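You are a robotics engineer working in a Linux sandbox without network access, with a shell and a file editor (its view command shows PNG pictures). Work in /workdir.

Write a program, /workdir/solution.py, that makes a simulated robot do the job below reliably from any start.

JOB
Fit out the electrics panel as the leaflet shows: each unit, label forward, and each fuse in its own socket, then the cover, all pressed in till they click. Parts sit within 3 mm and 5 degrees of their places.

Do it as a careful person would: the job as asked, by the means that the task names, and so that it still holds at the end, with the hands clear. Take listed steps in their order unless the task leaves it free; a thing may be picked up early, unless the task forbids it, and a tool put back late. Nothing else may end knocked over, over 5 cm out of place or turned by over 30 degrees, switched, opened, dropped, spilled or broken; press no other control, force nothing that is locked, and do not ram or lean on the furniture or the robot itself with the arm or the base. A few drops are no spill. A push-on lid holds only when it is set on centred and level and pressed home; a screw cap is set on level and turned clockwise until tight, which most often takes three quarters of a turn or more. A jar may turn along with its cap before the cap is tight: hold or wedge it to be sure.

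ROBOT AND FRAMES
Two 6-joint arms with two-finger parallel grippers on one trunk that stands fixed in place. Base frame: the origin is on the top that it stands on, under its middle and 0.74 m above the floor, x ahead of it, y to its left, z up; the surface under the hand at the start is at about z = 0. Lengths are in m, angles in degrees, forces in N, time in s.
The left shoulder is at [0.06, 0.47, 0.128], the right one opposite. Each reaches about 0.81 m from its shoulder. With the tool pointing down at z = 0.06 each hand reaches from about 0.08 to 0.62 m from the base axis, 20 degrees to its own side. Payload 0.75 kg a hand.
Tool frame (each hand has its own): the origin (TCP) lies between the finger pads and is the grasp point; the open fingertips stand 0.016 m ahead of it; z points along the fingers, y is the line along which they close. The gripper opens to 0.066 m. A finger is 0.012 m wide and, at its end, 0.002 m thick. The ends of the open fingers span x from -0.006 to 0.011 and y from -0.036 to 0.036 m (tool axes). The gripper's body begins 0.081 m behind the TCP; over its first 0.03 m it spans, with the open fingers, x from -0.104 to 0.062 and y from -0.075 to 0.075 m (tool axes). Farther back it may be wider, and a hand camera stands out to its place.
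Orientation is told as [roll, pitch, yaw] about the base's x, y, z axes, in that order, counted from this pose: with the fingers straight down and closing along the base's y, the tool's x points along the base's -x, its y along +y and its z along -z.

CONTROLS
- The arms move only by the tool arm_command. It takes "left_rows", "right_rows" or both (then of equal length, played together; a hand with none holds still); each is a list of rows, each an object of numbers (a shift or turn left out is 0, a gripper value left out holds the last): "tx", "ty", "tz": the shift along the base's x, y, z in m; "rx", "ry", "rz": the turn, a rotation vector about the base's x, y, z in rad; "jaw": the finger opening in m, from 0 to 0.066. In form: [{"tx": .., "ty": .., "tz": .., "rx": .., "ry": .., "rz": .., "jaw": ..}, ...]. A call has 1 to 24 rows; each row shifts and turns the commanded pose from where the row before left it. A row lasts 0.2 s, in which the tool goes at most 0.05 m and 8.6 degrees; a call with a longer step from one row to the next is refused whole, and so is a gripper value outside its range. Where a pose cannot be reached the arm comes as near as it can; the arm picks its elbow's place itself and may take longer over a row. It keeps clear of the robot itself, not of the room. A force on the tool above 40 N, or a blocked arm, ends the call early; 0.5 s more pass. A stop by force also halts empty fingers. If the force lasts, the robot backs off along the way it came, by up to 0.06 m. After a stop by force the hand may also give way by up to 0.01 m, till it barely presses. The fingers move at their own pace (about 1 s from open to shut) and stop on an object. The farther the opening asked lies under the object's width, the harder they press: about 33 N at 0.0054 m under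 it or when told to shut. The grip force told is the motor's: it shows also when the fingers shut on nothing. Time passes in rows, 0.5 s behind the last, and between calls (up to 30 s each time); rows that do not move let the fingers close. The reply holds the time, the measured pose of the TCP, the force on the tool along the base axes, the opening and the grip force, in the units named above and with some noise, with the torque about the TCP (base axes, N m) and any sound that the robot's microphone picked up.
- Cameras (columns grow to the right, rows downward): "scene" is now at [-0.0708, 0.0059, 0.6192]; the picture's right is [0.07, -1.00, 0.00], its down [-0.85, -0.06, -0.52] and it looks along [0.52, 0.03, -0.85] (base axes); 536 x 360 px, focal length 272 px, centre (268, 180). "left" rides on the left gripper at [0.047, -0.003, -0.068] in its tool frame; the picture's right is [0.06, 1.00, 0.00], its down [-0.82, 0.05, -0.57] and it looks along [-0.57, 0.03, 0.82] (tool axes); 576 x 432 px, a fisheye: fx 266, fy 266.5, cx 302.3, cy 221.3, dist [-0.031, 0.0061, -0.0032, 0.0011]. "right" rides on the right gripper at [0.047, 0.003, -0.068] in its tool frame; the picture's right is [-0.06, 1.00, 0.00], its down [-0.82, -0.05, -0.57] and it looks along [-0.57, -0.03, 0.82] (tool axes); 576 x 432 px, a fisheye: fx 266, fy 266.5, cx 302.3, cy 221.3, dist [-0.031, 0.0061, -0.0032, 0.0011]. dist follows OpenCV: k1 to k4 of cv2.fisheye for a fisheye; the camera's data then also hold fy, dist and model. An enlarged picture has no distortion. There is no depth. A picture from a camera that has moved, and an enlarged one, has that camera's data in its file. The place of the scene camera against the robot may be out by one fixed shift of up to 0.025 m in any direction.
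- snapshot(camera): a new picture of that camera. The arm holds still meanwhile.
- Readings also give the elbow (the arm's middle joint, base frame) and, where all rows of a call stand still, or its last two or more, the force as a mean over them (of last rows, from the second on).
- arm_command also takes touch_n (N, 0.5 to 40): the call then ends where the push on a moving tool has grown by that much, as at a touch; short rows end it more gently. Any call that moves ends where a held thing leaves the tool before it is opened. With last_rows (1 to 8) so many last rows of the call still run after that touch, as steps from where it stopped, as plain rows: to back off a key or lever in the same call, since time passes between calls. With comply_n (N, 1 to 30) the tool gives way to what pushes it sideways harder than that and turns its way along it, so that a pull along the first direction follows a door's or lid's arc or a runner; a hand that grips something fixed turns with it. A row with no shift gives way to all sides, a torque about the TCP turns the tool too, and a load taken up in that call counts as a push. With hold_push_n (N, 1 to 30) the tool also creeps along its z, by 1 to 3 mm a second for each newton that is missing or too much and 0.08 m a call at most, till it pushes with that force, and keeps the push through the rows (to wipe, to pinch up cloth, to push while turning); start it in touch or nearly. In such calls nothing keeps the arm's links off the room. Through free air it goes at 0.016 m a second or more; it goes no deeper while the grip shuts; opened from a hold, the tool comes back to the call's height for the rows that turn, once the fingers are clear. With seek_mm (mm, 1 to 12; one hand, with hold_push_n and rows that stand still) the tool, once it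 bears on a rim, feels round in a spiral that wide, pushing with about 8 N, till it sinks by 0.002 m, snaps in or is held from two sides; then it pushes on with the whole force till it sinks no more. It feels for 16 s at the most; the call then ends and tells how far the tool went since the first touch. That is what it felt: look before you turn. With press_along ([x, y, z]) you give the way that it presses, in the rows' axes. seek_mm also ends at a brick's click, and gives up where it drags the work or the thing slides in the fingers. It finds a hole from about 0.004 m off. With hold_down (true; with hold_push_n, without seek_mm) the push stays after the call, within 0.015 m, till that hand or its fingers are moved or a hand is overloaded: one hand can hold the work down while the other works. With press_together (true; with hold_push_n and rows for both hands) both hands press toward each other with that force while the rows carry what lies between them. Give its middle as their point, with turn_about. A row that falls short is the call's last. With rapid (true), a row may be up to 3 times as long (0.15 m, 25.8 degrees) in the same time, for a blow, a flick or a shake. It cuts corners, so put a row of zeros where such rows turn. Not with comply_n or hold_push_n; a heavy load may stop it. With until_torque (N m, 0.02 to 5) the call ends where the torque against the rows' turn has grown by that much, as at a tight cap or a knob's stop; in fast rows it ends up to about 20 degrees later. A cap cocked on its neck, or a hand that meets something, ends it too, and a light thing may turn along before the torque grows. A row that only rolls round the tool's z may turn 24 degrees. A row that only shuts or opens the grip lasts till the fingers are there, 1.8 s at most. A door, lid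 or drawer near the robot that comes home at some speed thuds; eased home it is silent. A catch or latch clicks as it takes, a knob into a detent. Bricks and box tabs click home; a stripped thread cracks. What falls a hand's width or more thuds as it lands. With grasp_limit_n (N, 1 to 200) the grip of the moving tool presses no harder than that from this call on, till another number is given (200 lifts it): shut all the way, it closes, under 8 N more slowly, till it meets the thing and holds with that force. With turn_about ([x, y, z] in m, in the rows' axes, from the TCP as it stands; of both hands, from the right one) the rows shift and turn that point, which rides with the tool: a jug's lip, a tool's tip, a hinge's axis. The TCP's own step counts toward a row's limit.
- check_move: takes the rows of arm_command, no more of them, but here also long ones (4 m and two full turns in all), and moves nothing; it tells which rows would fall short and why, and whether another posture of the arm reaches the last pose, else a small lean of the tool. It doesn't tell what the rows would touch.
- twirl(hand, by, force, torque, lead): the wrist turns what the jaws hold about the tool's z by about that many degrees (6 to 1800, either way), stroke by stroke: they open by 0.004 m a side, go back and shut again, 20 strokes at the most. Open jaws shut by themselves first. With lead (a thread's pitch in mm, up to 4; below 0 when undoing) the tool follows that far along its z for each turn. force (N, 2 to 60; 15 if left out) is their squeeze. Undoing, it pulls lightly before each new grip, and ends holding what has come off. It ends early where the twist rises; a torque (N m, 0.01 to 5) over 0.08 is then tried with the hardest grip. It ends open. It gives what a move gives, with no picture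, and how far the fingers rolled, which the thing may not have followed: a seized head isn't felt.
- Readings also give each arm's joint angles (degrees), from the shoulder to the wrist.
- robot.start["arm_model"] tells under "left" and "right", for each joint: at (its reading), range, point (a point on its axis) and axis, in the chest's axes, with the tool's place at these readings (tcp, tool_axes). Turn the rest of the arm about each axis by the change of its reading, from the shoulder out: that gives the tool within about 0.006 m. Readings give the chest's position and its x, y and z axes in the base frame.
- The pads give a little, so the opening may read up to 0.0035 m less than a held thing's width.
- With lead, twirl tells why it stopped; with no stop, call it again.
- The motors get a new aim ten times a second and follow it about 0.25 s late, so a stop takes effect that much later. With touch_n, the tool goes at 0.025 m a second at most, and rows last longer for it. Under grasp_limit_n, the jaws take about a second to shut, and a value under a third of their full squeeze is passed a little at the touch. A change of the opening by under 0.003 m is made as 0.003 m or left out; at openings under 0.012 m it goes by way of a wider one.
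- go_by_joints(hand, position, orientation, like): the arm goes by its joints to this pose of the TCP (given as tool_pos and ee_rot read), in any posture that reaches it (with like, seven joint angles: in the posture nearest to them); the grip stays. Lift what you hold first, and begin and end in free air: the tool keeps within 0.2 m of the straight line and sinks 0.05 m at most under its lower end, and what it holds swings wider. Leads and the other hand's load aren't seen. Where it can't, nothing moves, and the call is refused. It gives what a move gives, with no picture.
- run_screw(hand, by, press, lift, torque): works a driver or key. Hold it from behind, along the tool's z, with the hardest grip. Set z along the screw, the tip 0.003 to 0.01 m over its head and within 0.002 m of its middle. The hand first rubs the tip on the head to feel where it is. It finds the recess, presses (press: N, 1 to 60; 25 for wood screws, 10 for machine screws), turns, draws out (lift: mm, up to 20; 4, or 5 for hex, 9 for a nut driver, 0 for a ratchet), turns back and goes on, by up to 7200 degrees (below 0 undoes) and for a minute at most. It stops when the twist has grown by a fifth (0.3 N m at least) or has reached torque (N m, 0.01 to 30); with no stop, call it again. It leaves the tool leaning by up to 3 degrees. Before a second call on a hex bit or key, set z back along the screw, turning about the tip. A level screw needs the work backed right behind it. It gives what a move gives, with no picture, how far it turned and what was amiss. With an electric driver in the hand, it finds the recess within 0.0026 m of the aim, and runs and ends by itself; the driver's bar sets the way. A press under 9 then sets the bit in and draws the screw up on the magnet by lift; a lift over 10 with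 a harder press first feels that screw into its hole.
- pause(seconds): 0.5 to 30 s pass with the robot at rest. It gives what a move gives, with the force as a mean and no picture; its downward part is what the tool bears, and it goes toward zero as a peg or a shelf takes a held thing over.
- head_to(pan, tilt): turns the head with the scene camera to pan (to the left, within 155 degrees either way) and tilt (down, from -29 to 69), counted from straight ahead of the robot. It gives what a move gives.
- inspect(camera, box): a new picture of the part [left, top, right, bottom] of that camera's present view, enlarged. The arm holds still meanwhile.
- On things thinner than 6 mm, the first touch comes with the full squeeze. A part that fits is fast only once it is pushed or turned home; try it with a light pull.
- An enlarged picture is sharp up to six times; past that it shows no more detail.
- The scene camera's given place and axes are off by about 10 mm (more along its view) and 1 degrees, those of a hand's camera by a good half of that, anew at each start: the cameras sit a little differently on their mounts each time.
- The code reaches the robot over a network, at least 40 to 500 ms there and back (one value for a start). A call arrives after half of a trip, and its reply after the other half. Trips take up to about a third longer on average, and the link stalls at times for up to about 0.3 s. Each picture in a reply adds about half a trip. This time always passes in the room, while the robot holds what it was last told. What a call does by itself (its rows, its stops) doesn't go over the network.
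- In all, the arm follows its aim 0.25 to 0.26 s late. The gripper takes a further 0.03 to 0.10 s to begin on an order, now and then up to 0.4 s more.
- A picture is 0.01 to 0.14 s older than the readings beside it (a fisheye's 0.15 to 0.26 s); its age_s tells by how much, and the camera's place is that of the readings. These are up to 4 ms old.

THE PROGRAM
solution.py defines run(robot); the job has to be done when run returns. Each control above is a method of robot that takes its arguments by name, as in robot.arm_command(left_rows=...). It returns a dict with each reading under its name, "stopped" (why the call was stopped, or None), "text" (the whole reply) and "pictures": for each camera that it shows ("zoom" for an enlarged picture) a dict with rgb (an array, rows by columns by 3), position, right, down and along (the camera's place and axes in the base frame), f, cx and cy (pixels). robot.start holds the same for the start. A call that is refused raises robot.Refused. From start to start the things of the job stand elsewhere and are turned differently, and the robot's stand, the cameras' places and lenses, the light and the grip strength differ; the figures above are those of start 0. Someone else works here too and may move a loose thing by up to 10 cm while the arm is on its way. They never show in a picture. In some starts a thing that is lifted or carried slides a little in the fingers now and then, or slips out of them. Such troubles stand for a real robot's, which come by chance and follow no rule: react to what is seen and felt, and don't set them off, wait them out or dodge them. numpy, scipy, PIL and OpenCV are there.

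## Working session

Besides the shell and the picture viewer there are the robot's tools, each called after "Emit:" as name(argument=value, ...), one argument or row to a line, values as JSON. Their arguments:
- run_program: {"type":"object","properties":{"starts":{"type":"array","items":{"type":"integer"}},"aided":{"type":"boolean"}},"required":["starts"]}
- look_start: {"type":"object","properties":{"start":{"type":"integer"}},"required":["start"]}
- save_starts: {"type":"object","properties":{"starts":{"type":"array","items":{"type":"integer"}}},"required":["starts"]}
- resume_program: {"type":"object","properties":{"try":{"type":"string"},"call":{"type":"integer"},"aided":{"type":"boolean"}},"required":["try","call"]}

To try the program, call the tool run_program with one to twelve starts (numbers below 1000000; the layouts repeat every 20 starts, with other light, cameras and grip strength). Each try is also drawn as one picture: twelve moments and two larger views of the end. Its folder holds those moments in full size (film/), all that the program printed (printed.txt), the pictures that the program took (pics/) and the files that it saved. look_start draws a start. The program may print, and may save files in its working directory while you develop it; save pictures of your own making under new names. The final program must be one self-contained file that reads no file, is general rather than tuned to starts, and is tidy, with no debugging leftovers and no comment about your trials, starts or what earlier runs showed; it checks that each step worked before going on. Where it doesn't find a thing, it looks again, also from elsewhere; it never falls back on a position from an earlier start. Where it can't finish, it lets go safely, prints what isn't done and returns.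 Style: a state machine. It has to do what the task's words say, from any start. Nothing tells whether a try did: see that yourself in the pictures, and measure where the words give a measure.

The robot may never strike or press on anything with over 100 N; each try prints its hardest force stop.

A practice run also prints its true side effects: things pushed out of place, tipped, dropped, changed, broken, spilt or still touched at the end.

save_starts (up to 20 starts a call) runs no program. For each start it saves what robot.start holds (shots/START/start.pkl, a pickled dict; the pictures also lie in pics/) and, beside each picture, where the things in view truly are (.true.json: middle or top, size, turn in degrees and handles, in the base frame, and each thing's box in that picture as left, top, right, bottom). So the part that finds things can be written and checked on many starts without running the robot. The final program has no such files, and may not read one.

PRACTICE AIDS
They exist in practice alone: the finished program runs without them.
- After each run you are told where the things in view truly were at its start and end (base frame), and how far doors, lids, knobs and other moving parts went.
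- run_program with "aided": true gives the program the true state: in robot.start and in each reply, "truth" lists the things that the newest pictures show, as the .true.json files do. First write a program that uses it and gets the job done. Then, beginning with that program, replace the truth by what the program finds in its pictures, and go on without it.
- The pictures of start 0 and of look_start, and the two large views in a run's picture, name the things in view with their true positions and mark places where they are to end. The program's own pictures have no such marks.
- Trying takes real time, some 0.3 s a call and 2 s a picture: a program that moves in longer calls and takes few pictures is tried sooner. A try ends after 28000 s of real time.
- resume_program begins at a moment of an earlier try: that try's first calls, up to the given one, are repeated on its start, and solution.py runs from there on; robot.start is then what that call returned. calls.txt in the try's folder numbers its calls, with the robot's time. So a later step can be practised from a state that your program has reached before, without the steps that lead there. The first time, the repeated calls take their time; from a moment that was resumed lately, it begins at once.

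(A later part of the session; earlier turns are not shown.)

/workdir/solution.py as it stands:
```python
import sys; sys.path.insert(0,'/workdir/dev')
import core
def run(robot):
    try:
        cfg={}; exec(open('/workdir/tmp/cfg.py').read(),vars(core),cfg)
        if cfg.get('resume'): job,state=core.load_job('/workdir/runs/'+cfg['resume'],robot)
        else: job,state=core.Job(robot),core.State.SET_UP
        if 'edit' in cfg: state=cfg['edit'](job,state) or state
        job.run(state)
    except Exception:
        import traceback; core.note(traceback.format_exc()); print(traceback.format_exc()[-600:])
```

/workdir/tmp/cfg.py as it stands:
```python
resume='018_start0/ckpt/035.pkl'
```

```bash
cd /workdir && grep -E "lower|push|TEXT|=====|align|truth" runs/019_start0/log.txt | cut -c1-170 | sed -n 1,150p
```

```text
 35 ===== FIND red fuse 0 real 0
 37    truth  red fuse est-true [0.71 -0.06 0.22] tilt 0.2/0 yaw -0.5/-90 true-seat [-58 -150 -26]
 38    truth  blue fuse est-true [0.75 0.16 0.22] tilt 0.1/0 yaw 0.3/-90 true-seat [6.50 201 -26]
 39    truth  yellow fuse est-true [0.50 0.01 0.22] tilt 0.4/0 yaw -0.6/-90 true-seat [-58 -143 -26]
 44    truth  fuse cover est-true [-2.40 -2.43 5.43] tilt 177.8/0 yaw -166.7/-76 true-seat [-81 288 -31]
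 44 ===== PICK red fuse 0 real 14
 46    truth  red fuse est-true [0.26 0.04 0.21] tilt 0.0/0 yaw -0.0/-90 true-seat [-58 -150 -26]
 48    truth  red fuse est-true [0.52 0.39 0.22] tilt 0.2/0 yaw -0.1/-90 true-seat [-58 -150 -26]
 58 ===== INSPECT red fuse 136.90 real 30
 59    truth  red fuse est-true [1.06 -0.81 -0.90] tilt 0.4/0 yaw 0.5/-90 true-seat [-55 -150 19]
 59 ===== INSERT red fuse 136.90 real 32
 61    truth  red fuse est-true [0.06 -1.02 -1.04] tilt 0.4/1 yaw -0.3/-90 true-seat [-1.50 2.00 41]
 62 align [-1.11 1.42 40 0.34 -0.14 -0.29]
 64    truth  red fuse est-true [0.41 -0.54 -0.51] tilt 0.2/0 yaw -0.1/-90 true-seat [-1.50 -2.00 18]
 65 align [-1.48 -1.79 18 -0.17 -0.05 -0.15]
 66    lower [-0.06 2.50 16] [0.67 -0.94 -1.71] [-5.40 -10 -2.50]
 67    lower [0.14 2.80 16] [0.53 -3.49 -2.03] [-3.40 -4.30 0.40]
 68    lower [0.68 0.90 13] [-0.24 -4.26 0.22] [2.40 5.80 1.60]
 69    lower [1.17 -0.05 10] [-1.40 -4.22 0.95] [3.50 5.70 1.20]
 70    lower [0.72 -1.00 8.37] [-2.09 -3.32 2.79] [2.90 5.60 2.70]
 71    lower [0.42 -1.00 8.17] [-2.44 -2.42 2.69] [0.30 -0.30 0.30]
 72    lower [0.32 -1.01 8.07] [-2.72 -1.52 2.50] [0.80 -0.10 0.90]
 73    lower [-1.07 -0.11 8.17] [-1.59 -1.50 2.09] [-0.90 -1.90 -0.50]
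 74    lower [-1.17 -0.00 8.27] [-0.53 -1.50 1.69] [-0.90 -3.30 -1.30]
 75    lower [-1.07 0.10 8.37] [0.43 -1.60 1.29] [-4.50 -8.40 -2.40]
 76    lower [0.47 0.85 9.95] [-0.10 -2.26 -0.66] [-6.20 -8.60 -1.50]
 77    lower [0.77 1.04 10] [-0.82 -3.22 -1.18] [-0.10 0.90 1.50]
 78    lower [0.32 -0.06 8.36] [-1.13 -3.19 0.37] [3.00 5.10 1.70]
 79    lower [0.26 0.59 7.05] [-1.33 -3.76 -0.35] [2.70 4.80 2.70]
 80    lower [0.26 0.64 6.55] [-1.58 -4.31 -0.15] [3.30 4.90 3.70]
 81    lower [0.35 0.34 5.85] [-1.69 -4.03 -1.44] [3.90 6.10 4.30]
 82    lower [0.45 0.34 5.25] [-1.80 -4.04 -2.84] [3.80 5.20 7.60]
 83    lower [0.45 0.38 5.04] [-1.80 -4.05 -4.64] [2.10 3.30 8.00]
 84    lower [0.59 0.43 4.74] [-1.91 -4.06 -6.34] [1.40 3.80 14]
 85    lower [0.64 0.48 4.73] [-1.92 -4.07 -8.34] [2.20 3.70 14]
 86    lower [0.53 0.63 4.73] [-1.82 -4.17 -10] [1.60 2.30 16]
 87    lower [0.67 0.82 4.42] [-1.93 -4.29 -12] [0.10 2.10 17]
 88    lower [0.71 0.90 4.41] [-1.93 -4.30 -14] [0.40 1.90 18]
 88    push 0 [0.71 0.90 4.41] [0.40 1.90 18] 0.00
 89    TEXT heard: snap
 89    push 3 [-0.01 0.90 -0.49] [2.10 6.00 10] 0.03
 90    truth  red fuse est-true [0.70 -0.07 -0.60] tilt 1.3/1 yaw 0.1/-90 true-seat [-0.50 0.00 -0.22]
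 93 ===== CHECK red fuse 184.20 real 81
 96    truth  red fuse est-true [0.62 0.00 0.90] tilt 1.9/1 yaw 0.2/-90 true-seat [-0.50 0.00 3.78]
 96 ===== PRESS red fuse 186.40 real 85
100    lower [-0.27 0.91 17] [0.15 -2.29 1.83] [6.70 13 0.80]
100    push 0 [-0.27 0.91 17] [6.70 13 0.80] 0.00
103 ===== CHECK red fuse 200.50 real 92
106    truth  red fuse est-true [1.22 -0.11 -2.55] tilt 1.4/1 yaw 0.5/-90 true-seat [-0.50 0.00 3.78]
106 ===== CHOOSE red fuse 202.80 real 95
106 ===== FIND blue fuse 202.80 real 95
109    truth  blue fuse est-true [0.74 0.23 0.22] tilt 0.1/0 yaw 0.0/-90 true-seat [6.50 201 -26]
109 ===== PICK blue fuse 209.40 real 101
112    truth  blue fuse est-true [0.56 0.15 0.25] tilt 0.0/0 yaw -0.0/-90 true-seat [6.50 201 -26]
114    truth  blue fuse est-true [0.68 -0.02 0.25] tilt 0.8/0 yaw -0.3/-90 true-seat [6.50 201 -26]
130 ===== INSPECT blue fuse 248.30 real 122
131    truth  blue fuse est-true [-0.26 -0.55 0.17] tilt 0.7/1 yaw 0.7/-89 true-seat [6.50 200 20]
131 ===== INSERT blue fuse 248.30 real 124
133    truth  blue fuse est-true [-0.04 0.77 1.32] tilt 0.5/0 yaw 0.4/-90 true-seat [-0.50 -2.00 35]
134 align [-0.10 -1.83 36 0.60 -0.09 0.40]
136    truth  blue fuse est-true [0.43 -0.09 1.53] tilt 0.5/1 yaw 0.4/-90 true-seat [0.50 1.00 16]
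137 align [1.29 0.33 18 -0.39 0.08 0.40]
138    lower [-0.28 0.74 16] [-0.45 -0.84 -0.81] [2.00 -3.40 2.80]
139    lower [-0.35 0.96 12] [-0.21 -1.56 0.57] [-2.40 6.70 0.30]
140    lower [-0.86 0.13 11] [0.59 -1.60 -0.14] [-1.60 3.60 1.50]
141    lower [-0.85 0.30 9.24] [1.35 -1.80 1.05] [-4.40 12 0.40]
142    lower [-0.41 0.04 9.15] [1.72 -1.77 0.83] [-6.10 18 0.50]
143    lower [-0.01 -0.04 8.94] [1.69 -1.71 -0.99] [-3.30 6.50 2.70]
144    lower [1.23 -0.17 8.76] [0.49 -1.57 -2.81] [-1.60 4.60 6.50]
145    lower [2.11 -0.77 8.01] [-1.43 -0.90 -2.32] [0.80 -2.30 11]
146    lower [2.10 -0.71 7.97] [-3.22 -0.40 -2.49] [3.40 -9.20 11]
147    lower [1.63 -0.05 7.36] [-4.61 -0.36 -2.17] [6.00 -9.30 9.10]
148    lower [1.43 0.06 7.16] [-5.88 -0.41 -2.26] [5.00 -10 9.80]
149    lower [1.22 0.03 6.97] [-6.97 -0.47 -2.36] [5.60 -7.60 7.20]
150    lower [0.55 0.17 6.07] [-6.27 -0.56 -3.45] [5.00 -7.00 10]
151    lower [0.55 0.11 5.68] [-6.27 -0.55 -5.04] [3.60 -6.90 12]
152    lower [0.71 0.02 5.32] [-6.37 -0.54 -6.62] [4.80 -7.40 14]
153    TEXT heard: snap
153    lower [0.61 -0.09 3.82] [-6.28 -0.42 -7.13] [2.40 -4.20 8.20]
153    push 0 [0.61 -0.09 3.82] [2.40 -4.20 8.20] 0.00
154    truth  blue fuse est-true [0.57 0.49 2.53] tilt 1.1/1 yaw 0.6/-90 true-seat [-0.50 0.00 0.78]
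157 ===== CHECK blue fuse 285.70 real 164
160    truth  blue fuse est-true [0.24 0.11 -1.08] tilt 0.9/1 yaw 0.4/-90 true-seat [-0.50 0.00 0.78]
160 ===== CHOOSE blue fuse 288.10 real 168
160 ===== FIND yellow fuse 288.10 real 168
164    truth  yellow fuse est-true [0.56 -0.03 0.22] tilt 0.4/0 yaw -0.5/-90 true-seat [-58 -143 -26]
164 ===== PICK yellow fuse 297.20 real 176
166    truth  yellow fuse est-true [0.25 0.09 0.22] tilt 0.1/0 yaw 0.1/-90 true-seat [-58 -143 -26]
168    truth  yellow fuse est-true [0.07 0.38 0.22] tilt 0.1/0 yaw -0.1/-90 true-seat [-58 -143 -26]
185 ===== INSPECT yellow fuse 332.20 real 201
186    truth  yellow fuse est-true [0.13 -0.19 -1.10] tilt 0.2/1 yaw -0.7/-90 true-seat [-57 -143 18]
186 ===== INSERT yellow fuse 332.20 real 204
188    truth  yellow fuse est-true [-0.42 -0.09 -0.09] tilt 0.1/0 yaw 0.1/-89 true-seat [1.50 1.00 40]
189 align [0.92 1.17 40 -0.18 -0.17 0.18]
191    truth  yellow fuse est-true [0.07 -0.38 0.84] tilt 0.7/0 yaw -0.2/-89 true-seat [0.50 -1.00 17]
192 align [0.42 -1.26 18 -0.69 0.07 -0.21]
193    lower [0.97 0.21 17] [-1.12 0.59 -3.19] [0.40 0.90 3.00]
194    lower [-1.13 0.38 15] [0.10 0.19 -2.76] [0.30 1.60 3.40]
195    lower [-1.64 -0.37 12] [1.60 0.54 -1.84] [0.40 1.10 3.00]
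196    lower [-1.79 -0.52 11] [3.17 0.97 -1.05] [-2.80 -3.40 1.20]
197    lower [-1.64 -0.72 8.67] [4.57 1.52 0.74] [-3.70 -5.00 0.70]
198    lower [-1.19 -0.18 8.36] [5.54 1.66 0.71] [-5.90 -7.10 0.10]
199    lower [1.49 0.08 6.56] [3.90 1.48 2.15] [-6.30 -8.10 -0.50]
200    lower [1.58 0.28 6.56] [3.81 1.28 0.14] [-7.10 -10 1.20]
201    lower [1.68 0.58 6.56] [3.71 0.98 -1.87] [-2.70 -3.40 7.30]
202    lower [1.63 1.32 6.45] [3.81 0.28 -3.78] [-4.80 -5.60 7.00]
203    lower [1.63 1.42 6.45] [3.81 0.18 -5.78] [-6.10 -5.50 12]
203    push 0 [1.63 1.42 6.45] [-6.10 -5.50 12] 0.00
204    push 3 [1.62 1.49 6.44] [-3.60 -4.30 16] 0.30
205    push 6 [1.72 1.59 6.34] [-1.70 -2.10 22] 0.30
206    push 9 [1.72 1.64 6.33] [-2.10 -2.10 23] 0.36
207    truth  yellow fuse est-true [0.35 -0.51 0.40] tilt 0.4/0 yaw -0.2/-90 true-seat [1.50 2.00 5.78]
207 ===== RECOVER yellow fuse 361.90 real 248
209 ===== INSPECT yellow fuse 366.60 real 255
211    truth  yellow fuse est-true [0.13 -0.08 0.53] tilt 11.3/11 yaw 14.2/-76 true-seat [-129 64 74]
211 ===== INSERT yellow fuse 369.80 real 261
213    truth  yellow fuse est-true [0.09 -0.48 0.22] tilt 0.1/0 yaw -0.3/-90 true-seat [-0.50 0.00 38]
214 align [-0.69 -0.07 39 0.05 -0.26 -0.28]
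216    truth  yellow fuse est-true [-0.77 -0.54 0.20] tilt 0.3/1 yaw 0.1/-89 true-seat [1.50 0.00 16]
217 align [0.54 -0.54 16 -0.01 0.19 0.06]
218    lower [-1.10 0.21 12] [0.81 -0.08 0.83] [1.50 1.40 3.80]
219    lower [-1.20 0.11 12] [1.90 -0.18 1.04] [0.30 0.10 1.90]
220    lower [-1.30 -0.23 11] [3.08 0.02 1.24] [-1.40 -0.80 1.70]
221    lower [-0.76 -0.82 8.88] [3.63 0.71 3.53] [-6.00 -8.10 -1.60]
222    lower [-0.30 -0.47 8.88] [3.81 1.04 3.20] [-6.00 -8.80 -1.70]
223    lower [0.00 -0.12 8.39] [3.78 1.06 1.68] [-4.50 -5.80 1.00]
224    lower [0.49 -0.22 7.39] [3.27 1.25 0.67] [-2.30 -5.30 3.00]
225    lower [0.69 -0.22 7.18] [2.63 1.45 0.56] [-3.20 -5.60 2.80]
226    lower [1.03 -0.11 7.08] [1.71 1.54 0.36] [-1.70 -3.80 3.90]
227    lower [1.13 0.19 6.78] [0.68 1.34 0.35] [-1.50 -4.40 5.10]
228    lower [1.27 0.88 6.47] [0.58 0.73 -1.36] [-0.80 -1.70 7.90]
229    lower [1.27 0.88 6.37] [0.58 0.73 -3.26] [0.00 -1.30 13]
230    lower [1.27 0.98 6.36] [0.58 0.63 -5.26] [-3.80 -5.10 14]
231    lower [1.31 1.13 6.36] [0.58 0.53 -7.26] [-4.00 -4.70 20]
232    lower [1.34 1.22 6.25] [0.58 0.53 -9.15] [-2.00 -4.10 21]
233    lower [1.38 1.37 6.24] [0.58 0.43 -11] [-4.20 -5.90 23]
233    push 0 [1.38 1.37 6.24] [-4.20 -5.90 23] 0.00
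234    push 3 [1.46 1.36 6.22] [-6.90 -11 19] 0.45
235    push 6 [1.45 1.46 6.12] [-3.90 -5.60 27] 0.45
236    push 9 [1.45 1.51 6.01] [-4.20 -6.40 26] 0.54
237    truth  yellow fuse est-true [0.00 -0.61 -0.06] tilt 0.8/1 yaw 0.1/-89 true-seat [1.50 2.00 5.78]
237 ===== RECOVER yellow fuse 404.50 real 309
239 ===== INSPECT yellow fuse 409.10 real 314
241    truth  yellow fuse est-true [1.62 -0.44 -2.89] tilt 10.0/10 yaw 5.8/-82 true-seat [-87 60 72]
241 ===== INSERT yellow fuse 412.00 real 319
243    truth  yellow fuse est-true [0.31 0.14 0.06] tilt 0.4/0 yaw 0.6/-88 true-seat [-1.50 1.00 39]
244 align [-2.00 0.45 39 -0.33 -0.07 0.64]
246    truth  yellow fuse est-true [0.07 -0.32 -0.14] tilt 0.3/1 yaw -0.2/-89 true-seat [0.50 1.00 17]
247 align [-0.16 0.31 17 0.22 0.09 -0.19]
248    lower [0.37 1.39 16] [-0.23 -1.24 -2.00] [1.40 2.20 3.00]
```

```bash
cd /workdir && cat src/d_vision.py src/d_vision2.py
```

```text
# ---------------------------------------------------------------- fitting models to pictures

VIVID = 0.6


class View:
    """An enlarged picture. T is the camera's pose in the world, told is what the robot read for it."""

    def __init__(self, picture):
        self.rgb = picture["rgb"].astype(np.float32)
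        self.f, self.centre = float(picture["f"]), np.array([picture["cx"], picture["cy"]]) - 0.5
        self.size = np.array(self.rgb.shape[1::-1])
        u, _, vt = np.linalg.svd(np.array([picture["right"], picture["down"], picture["along"]]).T)
        self.told = pose(u @ vt, picture["position"])
        self.T = self.told.copy()
        self.smooth = cv2.GaussianBlur(self.rgb, (0, 0), 0.7)
        self.maps, self.cast, self.arm = {}, np.zeros(3), None

    def project(self, points):
        c = apply(inv(self.T), points)
        return self.centre + self.f * c[..., :2] / np.maximum(c[..., 2:], 1e-4)

    def rays(self, pixels):
        flat = (np.asarray(pixels, float) - self.centre) / self.f
        return unit(np.concatenate([flat, np.ones(flat.shape[:-1] + (1,))], -1)) @ self.T[:3, :3].T

    def holds(self, pixels, margin=0):
        return ((pixels >= margin) & (pixels <= self.size - 1 - margin)).all(-1)

    def sample(self, pixels):
        pixels = pixels.astype(np.float32)
        return cv2.remap(self.smooth, pixels[..., 0], pixels[..., 1], cv2.INTER_LINEAR, borderMode=cv2.BORDER_REPLICATE)

    def direction_maps(self, step):
        """For eight directions, how well an edge of that normal shows near each pixel of the picture shrunk by step."""
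        if step not in self.maps:
            gx, gy = (cv2.Sobel(self.smooth, cv2.CV_32F, *d) / 8 for d in ((1, 0), (0, 1)))
            xx, yy, xy = (gx * gx).mean(2), (gy * gy).mean(2), (gx * gy).mean(2)
            size = np.hypot(xx - yy, 2 * xy) + 1e-6
            strength = size / (size + 9.0)
            maps = []
            for a in np.arange(8) * np.pi / 4:
                m = strength * np.maximum((np.cos(a) * (xx - yy) + np.sin(a) * 2 * xy) / size, 0) ** 2
                m = cv2.dilate(m.astype(np.float32), np.ones((step + 1, step + 1), np.uint8), anchor=(step // 2, step // 2))
                m = cv2.GaussianBlur(m[::step, ::step], (0, 0), 0.6)
                maps.append(m - 0.7 * cv2.GaussianBlur(m, (0, 0), 4))
            self.maps[step] = np.array(maps)
        return self.maps[step]


def tones(rgb):
    """Colours as two logarithmic ratios and a logarithmic brightness."""
    r, g, b = np.moveaxis(np.log(np.asarray(rgb, np.float32) + 6), -1, 0)
    return np.stack([r - g, b - g, (r + g + b) / 3], -1)


def lit(colour, normal):
    """The look of a face under light from above."""
    return colour * (0.62 + 0.38 * normal[:, 2:])


class Outline:
    """Points on those edges of a body that a view should show, with the colours expected on both sides."""

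    def __init__(self, view, shape, T, others, spacing, see_through=False):
        eye = view.T[:3, 3]
        e = shape.edges
        towards = apply(inv(T), eye) - (e[:, :3] + e[:, 3:6]) / 2
        front_a, front_b = (towards * e[:, 6:9]).sum(1) > 0, (towards * e[:, 9:12]).sum(1) > 0
        bend = (e[:, 6:9] * e[:, 9:12]).sum(1)
        crease = bend < 0.85
        chosen = np.flatnonzero((front_a != front_b) | (front_a & crease) | (see_through & crease))
        a, b = e[chosen, :3], e[chosen, 3:6]
        length = np.linalg.norm(view.project(apply(T, a)) - view.project(apply(T, b)), axis=1)
        dither = (np.arange(len(a)) * 0.618) % 1
        count = np.minimum(length / spacing + dither, 1500 / spacing).astype(int)
        row = np.repeat(np.arange(len(a)), count)
        part = (np.arange(len(row)) - np.repeat(np.cumsum(count) - count, count) + 0.5) / count[row]
        local = a[row] + part[:, None] * (b - a)[row]
        points = apply(T, local)
        pixels = view.project(points)
        keep = view.holds(pixels, 3) & ((points - eye) @ view.T[:3, 2] > 0.02)
        row, local, points, pixels = row[keep], local[keep], points[keep], pixels[keep]
        tangent = unit(view.project(apply(T, local + 1e-4 * unit(b - a)[row])) - pixels)
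        normal = tangent[:, ::-1] * (1, -1)
        n = len(row)
        rays = view.rays(np.vstack([pixels - 0.25 * normal, pixels + 0.25 * normal]))
        depth, which, colour, facing = trace(([] if see_through else [(shape, T)]) + list(others), eye, rays)
        distance = np.linalg.norm(points - eye, axis=1)
        depth += 0.0004 + np.minimum(0.6 * np.tile(distance, 2) / view.f / (np.abs((facing * rays).sum(1)) + 1e-6), 0.004)
        keep = np.minimum(depth[:n], depth[n:]) > distance
        look = lit(colour, facing)
        self.unobstructed = keep.mean() if n else 0.0
        if see_through:
            look[:] = 0
        else:
            keep &= (np.abs(colour[:n] - colour[n:]).max(1) > 1) | ((facing[:n] * facing[n:]).sum(1) < 0.85)
        self.local, self.pixels, self.normal = local[keep], pixels[keep], normal[keep]
        self.edge = chosen[row[keep]]
        self.trust = (e[:, 12] * np.where(front_a & front_b & (bend > 0.6), 0.3, 1))[self.edge]
        self.sides = np.stack([look[:n], look[n:]], 1)[keep]
        self.known = ((which[:n] >= 0) & (which[n:] >= 0))[keep]
        self.view = view

    def measure(self, reach, width=1.5):
        """Looks along each normal for the four likeliest edges: their offsets (px) and how well they fit."""
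        steps = np.arange(-reach - 2, reach + 3)
        line = self.pixels[:, None] + steps[:, None] * self.normal[:, None]
        tangent = self.normal[:, None, ::-1] * (1, -1)
        profile = sum(self.view.sample(line + k * tangent) for k in (-width, 0, width)) / 3
        slope = profile[:, 2:] - profile[:, :-2]
        expected = self.sides[:, 1] - self.sides[:, 0]
        contrast = np.linalg.norm(expected, axis=1)
        size = np.linalg.norm(slope, axis=2) + 1e-6
        agree = (slope * unit(expected)[:, None]).sum(2) / size
        sure = (np.clip((contrast - 25) / 50, 0, 1) * self.known)[:, None]
        level = (4.0 + 0.09 * contrast * self.known)[:, None]
        left, mid, right = size[:, :-2], size[:, 1:-1], size[:, 2:]
        fits = mid ** 2 / (mid ** 2 + level ** 2) * (1 - sure + sure * np.clip(0.3 + agree[:, 1:-1], 0, 1))
        fits *= (mid >= left) & (mid > right)
        hues = tones(self.sides)[..., :2]
        for side, shown in enumerate((profile[:, :-4], profile[:, 4:])):
            vivid = np.flatnonzero((hues[:, side] ** 2).sum(1) > VIVID)
            hue = hues[vivid, side, None]
            fits[vivid] *= np.clip(2 * (tones(shown[vivid])[..., :2] * hue).sum(2) / (hue ** 2).sum(2), 0.1, 1)
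        offset = steps[2:-2] + 0.5 * (left - right) / np.minimum(left - 2 * mid + right, -1e-6)
        best = np.argsort(-fits * np.exp(-0.5 * (steps[2:-2] / reach) ** 2), axis=1)[:, :4]
        self.fits = np.take_along_axis(fits, best, 1)
        self.offsets = np.where(self.fits > 0, np.take_along_axis(offset, best, 1), 0)

    def residuals(self, T, blur):
        """Distance to the edge that each point most likely belongs to, and the weight of that match."""
        moved = ((self.view.project(apply(T, self.local)) - self.pixels) * self.normal).sum(1)
        error = self.offsets - moved[:, None]
        likely = self.fits * np.exp(-0.5 * (error / blur) ** 2)
        total = likely.sum(1)
        return (likely * error).sum(1) / (total + 1e-9), self.trust * total / (total + 0.2), likely.max(1)

    def jacobian(self, T):
        """Motion (px) of each point along its normal for small motions of the body in its own frame."""
        M = inv(self.view.T) @ T
        c = apply(M, self.local)
        g = np.c_[self.normal, -(self.normal * c[:, :2]).sum(1) / c[:, 2]] * (self.view.f / c[:, 2:]) @ M[:3, :3]
        return np.c_[g, np.cross(self.local, g)]


class Fit:
    """A fitted pose, the share of its edges that were found and the information that they gave."""

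    def __init__(self, T, score=0.0, count=0, info=None):
        self.T, self.score, self.count = T, score, count
        self.info = np.zeros((6, 6)) if info is None else info


def fit_pose(views, shape, T, others=(), prior=None, reaches=(8, 3), spacing=4.0, see_through=False):
    """Moves a body till its edges lie on those in the views. prior is (pose, information in the body's frame)."""
    centre, stiffness = prior or (T, weights(20, 20))
    result = Fit(T)
    for reach in reaches:
        outlines = [Outline(v, shape, T, others, spacing, see_through) for v in views]
        outlines = [o for o in outlines if len(o.pixels) >= 6]
        if not outlines:
            return Fit(T)
        for o in outlines:
            o.measure(reach, 4.0 if see_through else 1.5)
        for blur in np.geomspace(max(reach / 2, 1.0), max(reach / 6, 0.9), 6):
            info, pull, found = np.zeros((6, 6)), np.zeros(6), []
            for o in outlines:
                error, weight, match = o.residuals(T, blur)
                weight = weight / (blur ** 2 * max(1.0, weight.sum() / 60))
                J = o.jacobian(T)
                info += J.T @ (J * weight[:, None])
                pull += J.T @ (error * weight)
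                found.append((match @ o.trust, o.trust.sum()))
            T = T @ twist(np.linalg.solve(info + stiffness, pull + stiffness @ untwist(inv(T) @ centre)))
        matched, count = np.sum(found, 0)
        result = Fit(T, matched / count, count, info)
    return result


def slide(view, outline, reach, step):
    """Slides an outline over the picture. Gives the map of how well it matches, with no shift at its middle."""
    maps = view.direction_maps(step)
    r = int(np.ceil(reach / step))
    maps = np.pad(maps, ((0, 0), (r + 1, r + 1), (r + 1, r + 1)))
    windows = np.lib.stride_tricks.sliding_window_view(maps, (2 * r + 1, 2 * r + 1), (1, 2))
    direction = np.round(np.arctan2(outline.normal[:, 1], outline.normal[:, 0]) / (np.pi / 8)).astype(int) % 8
    u, v = (np.round(outline.pixels / step).astype(int) + 1).T
    return np.tensordot(outline.trust / outline.trust.sum(), windows[direction, v, u], 1)


def best_shifts(scores, step, count):
    """The highest peaks of a map made by slide, as (score, shift in px)."""
    scores = scores.astype(np.float32)
    v, u = np.nonzero(scores >= cv2.dilate(scores, np.ones((5, 5), np.uint8)))
    order = np.argsort(-scores[v, u])[:count]
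    return [(scores[v[k], u[k]], (np.array([u[k], v[k]]) - len(scores) // 2) * step) for k in order]


def swing(view, pixel, offset):
    """The turn of the world about the camera that takes what shows at a pixel to pixel + offset."""
    a, b = view.rays([pixel, pixel + offset])
    R, eye = rot(np.cross(a, b)), view.T[:3, 3]
    return pose(R, eye - R @ eye)



def place_camera(views, others, known, reaches):
    """Fits the pose that these views share to the station. known is the information on it, in the camera's frame."""
    T = views[0].T
    A = adjoint(inv(T))
    fit = fit_pose(views, STATION, HERE, others, (HERE, A.T @ known @ A), reaches, 5.0)
    A = adjoint(T)
    return Fit(inv(fit.T) @ T, fit.score, fit.count, A.T @ fit.info @ A)


def locate(view, others, reach=66):
    """Like place_camera, for a view whose pose may be out by centimetres and several degrees."""
    guess, candidates, fits = view.T, [], []
    for roll in (-7.5, -4.5, -1.5, 1.5, 4.5, 7.5):
        view.T = guess @ turn(EZ, roll)
        outline = Outline(view, STATION, HERE, others, 5)
        if len(outline.pixels) > 20:
            candidates += [(score, inv(swing(view, outline.pixels.mean(0), offset)) @ view.T)
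                           for score, offset in best_shifts(slide(view, outline, reach, 3), 3, 2)]
    for _, view.T in sorted(candidates, key=lambda c: -c[0])[:3]:
        fits.append(place_camera([view], others, weights(20, 8), (16, 10, 5, 3)))
    view.T = guess
    return max(fits, key=lambda fit: fit.score, default=Fit(guess))


# ---------------------------------------------------------------- finding loose parts

PATCH, CELL, SPAN, SLACK, NORMALS = 250, 5, 16, 8, 12


def balance(view, others):
    """Sets how a view's tones differ from the models', judged by the board and the table that it shows."""
    pixels = np.mgrid[0.03:1:0.047, 0.03:1:0.047].reshape(2, -1).T * view.size
    _, which, colour, normal = trace([TABLE, BOARD] + list(others), view.T[:3, 3], view.rays(pixels))
    ground = ((which == 0) | (which == 1)) & (normal[:, 2] > 0.9)
    if ground.sum() > 30:
        view.cast = np.median(tones(view.sample(pixels[None, ground])[0]) - tones(colour[ground]), 0)


def likeness(seen, colour):
    """How likely these tones are on a surface of that colour."""
    want = tones(colour)
    error = (seen - want).astype(np.float32)
    spread = 0.09 + 0.13 * np.hypot(*want[:2])
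    along = error[..., :2] @ unit(want[:2]).astype(np.float32)
    hue = (error[..., :2] ** 2).sum(-1) - 0.6 * along ** 2 * (spread > 0.12)
    shade = (error[..., 2] + 0.15) / np.where(error[..., 2] > -0.15, 0.35, 0.45)
    return np.exp(-0.5 * (hue / spread ** 2 + shade ** 2))


def pixel_grid(view, step=1):
    return np.mgrid[:view.size[1]:step, :view.size[0]:step][::-1].transpose(1, 2, 0)


def body_map(view, bodies):
    """Which of the bodies each pixel should show (-1 for none), and in what colour."""
    rays = view.rays(pixel_grid(view, 3) + 1)
    maps = trace(bodies, view.T[:3, 3], rays.reshape(-1, 3))[1:3]
    return [m.reshape(rays.shape[:2] + m.shape[1:]).repeat(3, 0).repeat(3, 1)[:view.size[1], :view.size[0]] for m in maps]


def colour_maps(part, view, known):
    """The chances that each pixel shows the part's body, and its plug or label. known starts with the fixtures."""
    which, colour = body_map(view, known)
    if part.clear:
        # Seen through the clear cover, wood and table are a little less red.
        red = tones(cv2.GaussianBlur(view.rgb, (0, 0), 2))[..., 0]
        tint = np.full(red.shape, 0.2, np.float32)
        for ground, drop in ((0, 0.022), (1, 0.07)):
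            where = cv2.erode((which == ground).astype(np.uint8), np.ones((9, 9), np.uint8)) > 0
            if where.any():
                tint[where] = np.clip((np.percentile(red[where], 60) - red[where]) / drop - 0.2, 0, 1)
        return tint, tint * 0
    seen = tones(view.smooth) - view.cast
    body, ivory = likeness(seen, part.colour), likeness(seen, IVORY)
    total = body + ivory + likeness(seen, WOOD) + likeness(seen, GREY) + 0.3 * likeness(seen, BROWN) + 0.03
    body *= 1 - cv2.dilate((np.abs(colour - part.colour).max(2) < 25).astype(np.uint8) * (which > 1), np.ones((5, 5), np.uint8))
    return (body / total).astype(np.float32), (ivory / total).astype(np.float32)


def facing(view, point, scale):
    """A square part of a view, redrawn as by a camera that looks straight at a point, at a scale in m a pixel."""
    eye = view.T[:3, 3]
    along = unit(point - eye)
    right = unit(np.cross(view.T[:3, 1], along))
    f, middle = np.linalg.norm(point - eye) / scale, PATCH / 2
    patch = View(dict(rgb=np.zeros((PATCH, PATCH, 3)), f=f, cx=middle, cy=middle, position=eye, right=right,
                      down=np.cross(along, right), along=along))
    pixels = view.project(eye + patch.rays(pixel_grid(patch))).astype(np.float32)
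    blurred = cv2.GaussianBlur(view.rgb, (0, 0), max(0.45 * view.f / f, 0.3))
    patch.rgb = cv2.remap(blurred, pixels[..., 0], pixels[..., 1], cv2.INTER_LINEAR, borderMode=cv2.BORDER_REPLICATE)
    patch.smooth, patch.cast = cv2.GaussianBlur(patch.rgb, (0, 0), 0.6), view.cast
    return patch


def normal_bins(normals):
    return np.round(np.arctan2(normals[..., 1], normals[..., 0]) / np.pi * NORMALS).astype(int) % NORMALS


def edge_maps(view, level, length):
    """For each of a fan of normals, how surely a straight edge shows at each pixel."""
    v, u = np.mgrid[-2 * length:2 * length + 1, -2 * length:2 * length + 1]
    sizes = []
    for a in np.arange(NORMALS) * np.pi / NORMALS:
        across, along = u * np.cos(a) + v * np.sin(a), v * np.cos(a) - u * np.sin(a)
        sharp, soft = (across * np.exp(-0.5 * ((across / width) ** 2 + (along / length) ** 2)) for width in (0.9, 2.5))
        kernel = sharp / (sharp * across).sum() - soft / (soft * across).sum()
        sizes.append((cv2.filter2D(view.rgb, -1, kernel) ** 2).mean(2))
    sizes = np.array(sizes)
    around = np.array([cv2.dilate(sizes.max(0), np.ones((5, 5), np.uint8))])
    return sizes / (sizes + level ** 2) * (sizes / (around + 1e-6)) ** 2


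def blank_known(maps, view, bodies):
    """Wipes the edges of known bodies from edge maps."""
    known = np.zeros(maps.shape, np.uint8)
    for k, body in enumerate(bodies):
        outline = Outline(view, *body, bodies[:k] + bodies[k + 1:], 2)
        u, v = np.round(outline.pixels).astype(int).T
        for spread in (-1, 0, 1):
            known[(normal_bins(outline.normal) + spread) % NORMALS, v, u] = 1
    return maps * (1 - np.array([cv2.dilate(m, np.ones((7, 7), np.uint8)) for m in known]))


@functools.cache
def templates(part, distance):
    """A part as seen from all round: its poses in the camera's frame, and the weight that each gives to each clue."""
    scale, side = part.radius / (SPAN - 1) / CELL, 2 * SPAN + 1
    camera = View(dict(rgb=np.zeros((PATCH, PATCH, 3)), f=distance / scale, cx=PATCH / 2, cy=PATCH / 2,
                       position=np.zeros(3), right=EX, down=EY, along=EZ))
    grid = np.mgrid[-SPAN:SPAN + 1, -SPAN:SPAN + 1][::-1].reshape(2, -1).T
    rolls = np.arange(36) * 10 * DEG
    poses, rows, columns, values = [], [], [], []
    for k in range(360):
        tilt, heading = np.arccos(1 - (2 * k + 1) / 360), k * 2.39996 % (2 * np.pi)
        if heading > np.pi and not part.keyed:
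            continue
        T = shift(z=distance) @ spin(1, tilt) @ spin(2, heading) @ shift(*-part.middle)
        outline = Outline(camera, part.shape, T, (), 6, part.clear)
        _, hit, colour, _ = trace([(part.shape, T)], np.zeros(3), camera.rays(camera.centre + grid * CELL))
        inside = (hit == 0).reshape(side, side).astype(np.uint8)
        rim = (cv2.dilate(inside, np.ones((5, 5), np.uint8)) > cv2.dilate(inside, np.ones((3, 3), np.uint8))).ravel()
        body = (hit == 0) & (colour == part.colour).all(1)
        pale = (hit == 0) & ~body
        even = grid.sum(1) % 2 == 0
        areas = [(body & even, NORMALS, 0.5), (rim & even, NORMALS, -0.5), (pale, NORMALS + 1, 0.3 * min(pale.sum() / 25, 1)),
                 (rim & ~even, NORMALS + 1, -0.3)]
        spots = np.vstack([(outline.pixels - camera.centre) / CELL] + [grid[mask] for mask, _, _ in areas])
        weight = np.concatenate([outline.trust / outline.trust.sum()] + [np.full(m.sum(), w / max(m.sum(), 1)) for m, _, w in areas])
        plain = np.concatenate([np.full(m.sum(), channel) for m, channel, _ in areas])
        for R in spin(2, rolls):
            u, v = np.clip(np.round(spots @ R[:2, :2].T).astype(int) + SPAN, 0, side - 1).T
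            columns.append((np.r_[normal_bins(outline.normal @ R[:2, :2].T), plain] * side + v) * side + u)
            rows.append(np.full(len(u), len(poses)))
            values.append(weight)
            poses.append(R @ T)
    matrix = csr_matrix((np.concatenate(values).astype(np.float32), (np.concatenate(rows), np.concatenate(columns))),
                        (len(poses), (NORMALS + 2) * side * side))
    return np.array(poses), matrix


def alike(part, A, B, distance, degrees):
    """Whether two poses of a part differ by less than that, its look-alike turns apart."""
    return (np.linalg.norm(apply(A, part.middle) - apply(B, part.middle)) < distance
            and max(np.trace((A @ twin)[:3, :3].T @ B[:3, :3]) for twin in part.twins) > 1 + 2 * np.cos(degrees * DEG))


def patch_for(part, view, point, known):
    """The part of a view round a point at the scale of a part's templates, with its colour maps."""
    patch = facing(view, point, part.radius / (SPAN - 1) / CELL)
    patch.colours = colour_maps(part, patch, known)
    return patch


def guess_poses(part, patch, point, known, count):
    """The poses of a part near a point that match a patch best."""
    maps = blank_known(edge_maps(patch, 0.7 if part.clear else 1.5, 4), patch, known)
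    maps = [cv2.GaussianBlur(cv2.dilate(m, np.ones((CELL, CELL), np.uint8)), (0, 0), 1.5) for m in maps]
    maps = [m - cv2.blur(m, (41, 41)) for m in maps] + [cv2.blur(m, (CELL, CELL)) for m in patch.colours]
    cells = PATCH // 2 + CELL * np.arange(-SPAN - SLACK, SPAN + SLACK + 1)
    maps = np.array(maps, np.float32)[:, cells[:, None], cells]
    shifts = 2 * SLACK + 1
    clues = np.lib.stride_tricks.sliding_window_view(maps, (shifts, shifts), (1, 2)).reshape(-1, shifts * shifts)
    distance = np.linalg.norm(point - patch.T[:3, 3])
    near = 0.14 if distance < 0.28 else 0.6
    poses, matrix = templates(part, near)
    scores = matrix @ clues
    guesses = []
    for k in np.argsort(-scores.max(1))[:30 * count]:
        offset = (np.array(divmod(scores[k].argmax(), shifts))[::-1] - SLACK) * CELL
        T = swing(patch, patch.centre, offset) @ patch.T @ shift(z=distance - near) @ poses[k]
        if not any(alike(part, T, other, 0.3 * part.radius, 17) for other in guesses):
            guesses.append(T)
            if len(guesses) == count:
                break
    return guesses


def set_down(part, T, eye):
    """Slides a part along the line of sight to the farthest place where it can lie."""
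    ray = unit(apply(T, part.middle) - eye)
    T = shift(*ray * apply(T, part.shape.corners)[:, 2].min() / -ray[2]) @ T
    for _ in range(20):
        sunk = -clearance((part.shape, T), FIXTURES[1:], 0)
        if sunk < 0.0015:
            break
        T = shift(*-ray * sunk) @ T
    return T


def colour_match(part, T, patch, known):
    """How well the colours in and round a part's outline agree with it, from 0 to 1."""
    pixels = pixel_grid(patch, CELL)
    _, which, colour, _ = trace([(part.shape, T)] + known, patch.T[:3, 3], patch.rays(pixels).reshape(-1, 3))
    body, pale = (m[::CELL, ::CELL].ravel() for m in patch.colours)
    inside = which == 0
    rim = cv2.dilate(inside.reshape(pixels.shape[:2]).astype(np.uint8), np.ones((5, 5), np.uint8)).ravel() > inside
    own = inside & (colour == part.colour).all(1)

    def contrast(values, where):
        return values[where].sum() / (where.sum() + 5) - values[rim].sum() / (rim.sum() + 5)

    return 0.6 * contrast(body, own) + 0.4 * contrast(pale, inside & ~own) if part.keyed else contrast(body, own)


def about_middle(part, info):
    """Tells information on the middle of a part in the part's own frame."""
    A = adjoint(shift(*-part.middle))
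    return A.T @ info @ A


def refine(part, T, patch, known, resting=True):
    """Fits a part to a patch from a rough pose. The merit of the fit counts both edges and colours."""
    eye = patch.T[:3, 3]
    for reaches, depth in (((8, 5), 0.01), ((4, 2), 0.003)):
        T = set_down(part, T, eye) if resting and depth < 0.01 else T
        along = unit(apply(inv(T), eye) - part.middle)
        info = weights(20, 12)
        info[:3, :3] += np.outer(along, along) / depth ** 2 * resting
        fit = fit_pose([patch], part.shape, T, known, (T, about_middle(part, info)), reaches, 4.0, part.clear)
        T = fit.T
    fit.merit = fit.score + colour_match(part, T, patch, known) + 0.04 * (resting and np.abs(T[2, :3]).max() > 0.995)
    return fit


def fit_standing(part, stand, patch, known):
    """Fits a fuse that stands upright in a holder. Seen edge on, its tilt doesn't show, so this pose is favoured."""
    fit = fit_pose([patch], part.shape, stand, known, (stand, weights((3, 3, 0.1), (0.3, 0.1, 3))), (26, 13, 6, 3))
    fit.merit = 1.2 * (fit.score + colour_match(part, fit.T, patch, known))
    return fit


def search_part(part, view, point, known, guesses=(), resting=True, count=12):
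    """Fits of a part near a point in a view, the best first. Those that bear out a guess are favoured."""
    patch = patch_for(part, view, point, known)
    starts = list(guesses) + (guess_poses(part, patch, point, known, count) if count else [])
    fits = [refine(part, T, patch, known, resting) for T in starts]
    fits += [fit_standing(part, T, patch, known) for T in part.stands if np.linalg.norm(apply(T, part.middle) - point) < 0.02]
    return sorted(fits, key=lambda fit: -fit.merit - 0.05 * any(alike(part, fit.T, T, 0.006, 6) for T in guesses))


def hints(part, views, known):
    """Places where a part may lie, the likeliest first. known starts with the fixtures."""
    found = []
    for view in views:
        which = body_map(view, known)[0]
        body, pale = colour_maps(part, view, known)
        free = np.select([which == 2, (which >= 0) & (which < len(FIXTURES))], [0.15, 1.0])
        if part.keyed:
            edges = cv2.blur(blank_known(edge_maps(view, 2.0, 3), view, known).max(0), (5, 5))
            table = cv2.dilate((which == 0).astype(np.uint8), np.ones((7, 7), np.uint8)) * likeness(tones(GREY), part.colour)
            body = body * (1 - table + 4 * np.maximum(edges - 0.1, 0)) + pale * edges
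        rays = view.rays(pixel_grid(view, 3))
        places = view.T[:3, 3] + rays * (0.02 - view.T[2, 3]) / rays[..., 2:]
        size = 0.4 * part.radius * view.f / np.linalg.norm(places[len(places) // 2].mean(0) - view.T[:3, 3])
        cue = cv2.GaussianBlur((free * body).astype(np.float32), (0, 0), size)[::3, ::3]
        peaks = (cue >= cv2.dilate(cue, np.ones((5, 5), np.uint8))) & (cue > 0.01)
        found += zip(cue[peaks], places[peaks])
    chosen = []
    for _, place in sorted(found, key=lambda f: -f[0])[:80]:
        if all(np.linalg.norm(place - other) > 0.5 * part.radius for other in chosen):
            chosen.append(place)
    return chosen
```

```bash
cd /workdir && ls runs/019_start0 | head -20; sed -n 50,66p runs/019_start0/calls.txt | cut -c1-330; ls runs/015_start2 runs/016_start2 runs/017_start2 | head -40
```

```text
calls.txt
ckpt
dbg
film
film.png
log.txt
pics
printed.txt
solution.py
50 125.1 s arm_command
51 126.2 s arm_command
52 127.5 s arm_command
53 128.7 s arm_command
54 129.8 s arm_command
55 131.2 s arm_command
56 133.1 s arm_command
57 134.2 s arm_command
58 136.9 s arm_command
59 137.3 s inspect
60 141.9 s arm_command
61 142.5 s inspect
62 144.0 s inspect
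63 146.7 s arm_command
64 147.1 s inspect
65 148.5 s inspect
66 150.2 s arm_command
runs/015_start2:
calls.txt
film
film.png
log.txt
pics
printed.txt
raw.pkl
solution.py

runs/016_start2:
calls.txt
film
film.png
pics
printed.txt
raw.pkl
solution.py

runs/017_start2:
calls.txt
film
film.png
pics
printed.txt
raw.pkl
solution.py
```

```bash
cd /workdir && cat runs/016_start2/solution.py; cat runs/016_start2/printed.txt | head -70 | cut -c1-160; cat runs/017_start2/solution.py; cat runs/017_start2/printed.txt | head -50 | cut -c1-160
```

```text
import sys; sys.path.insert(0,'/workdir/dev')
from core import *
def run(robot):
    rig=Rig(robot); rig.base=shift(-0.3); R=[]; rng=np.random.default_rng(0)
    call=rig.call; arm=rig.arms[0]
    def logged(name,**a):
        r=call(name,**a)
        if 'left_tool_pos' in r: R.append(dict(side=arm.side,tag=tag,aim=arm.aim.copy(),q=arm.q.copy(),joints=np.array(r[arm.side+'_joint angles']),pose=read_pose(r,arm.side),force=arm.force,torque=np.array(r['left_ft_torque']),t=r['time_s']))
        return r
    rig.call=logged; tag='go'
    for a in rig.arms: a.follow([a.rest])
    for place,yaw in (((0.03,0.0,0.14),0),((-0.03,0.2,0.14),-60)):
        T0=hand_pose(place,yaw); tag='go'; arm.follow([arm.posture(T0)])
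        tag='pause'
        for k in range(4): rig.call('pause',seconds=1.0)
        tag='zero'
        for k in range(4): rig.call('arm_command',left_rows=[{}]*2)
        tag='down'
        for k in range(14): arm.send([shift(z=-0.002)@arm.aim]*2)
        tag='pause'
        for k in range(3): rig.call('pause',seconds=1.0)
        tag='x'
        for k in range(8): arm.send([shift(x=-0.0005)@arm.aim]*2)
    arm.follow([arm.rest])
    pickle.dump(R,open('raw.pkl','wb'))
import sys; sys.path.insert(0,'/workdir/dev')
from core import *
def run(robot):
    rig=Rig(robot); rig.base=shift(-0.3); R=[]; rng=np.random.default_rng(0)
    call=rig.call; arm=rig.arms[0]
    def logged(name,**a):
        r=call(name,**a)
        if 'left_tool_pos' in r: R.append(dict(side=arm.side,tag=tag,aim=arm.aim.copy(),q=arm.q.copy(),joints=np.array(r[arm.side+'_joint angles']),pose=read_pose(r,arm.side),force=arm.force,torque=np.array(r['left_ft_torque']),t=r['time_s']))
        return r
    rig.call=logged; tag='go'
    for a in rig.arms: a.follow([a.rest])
    for place,yaw in (((0.03,0.0,0.14),0),):
        T0=hand_pose(place,yaw)
        for j,step in ((1,0.15),(4,0.08),(0,0.06),(5,0.15)):
            tag='go'; arm.follow([arm.posture(shift(z=0.03)@T0),arm.posture(T0)]); time.sleep(20); arm.send([arm.aim]); order=arm.chain.solve(arm.aim); tag='j%d'%j
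            for k in range(9):
                order[j]+=step*DEG; arm.send([arm.chain.tool(order)]*2)
    arm.follow([arm.rest])
    pickle.dump(R,open('raw.pkl','wb'))
```

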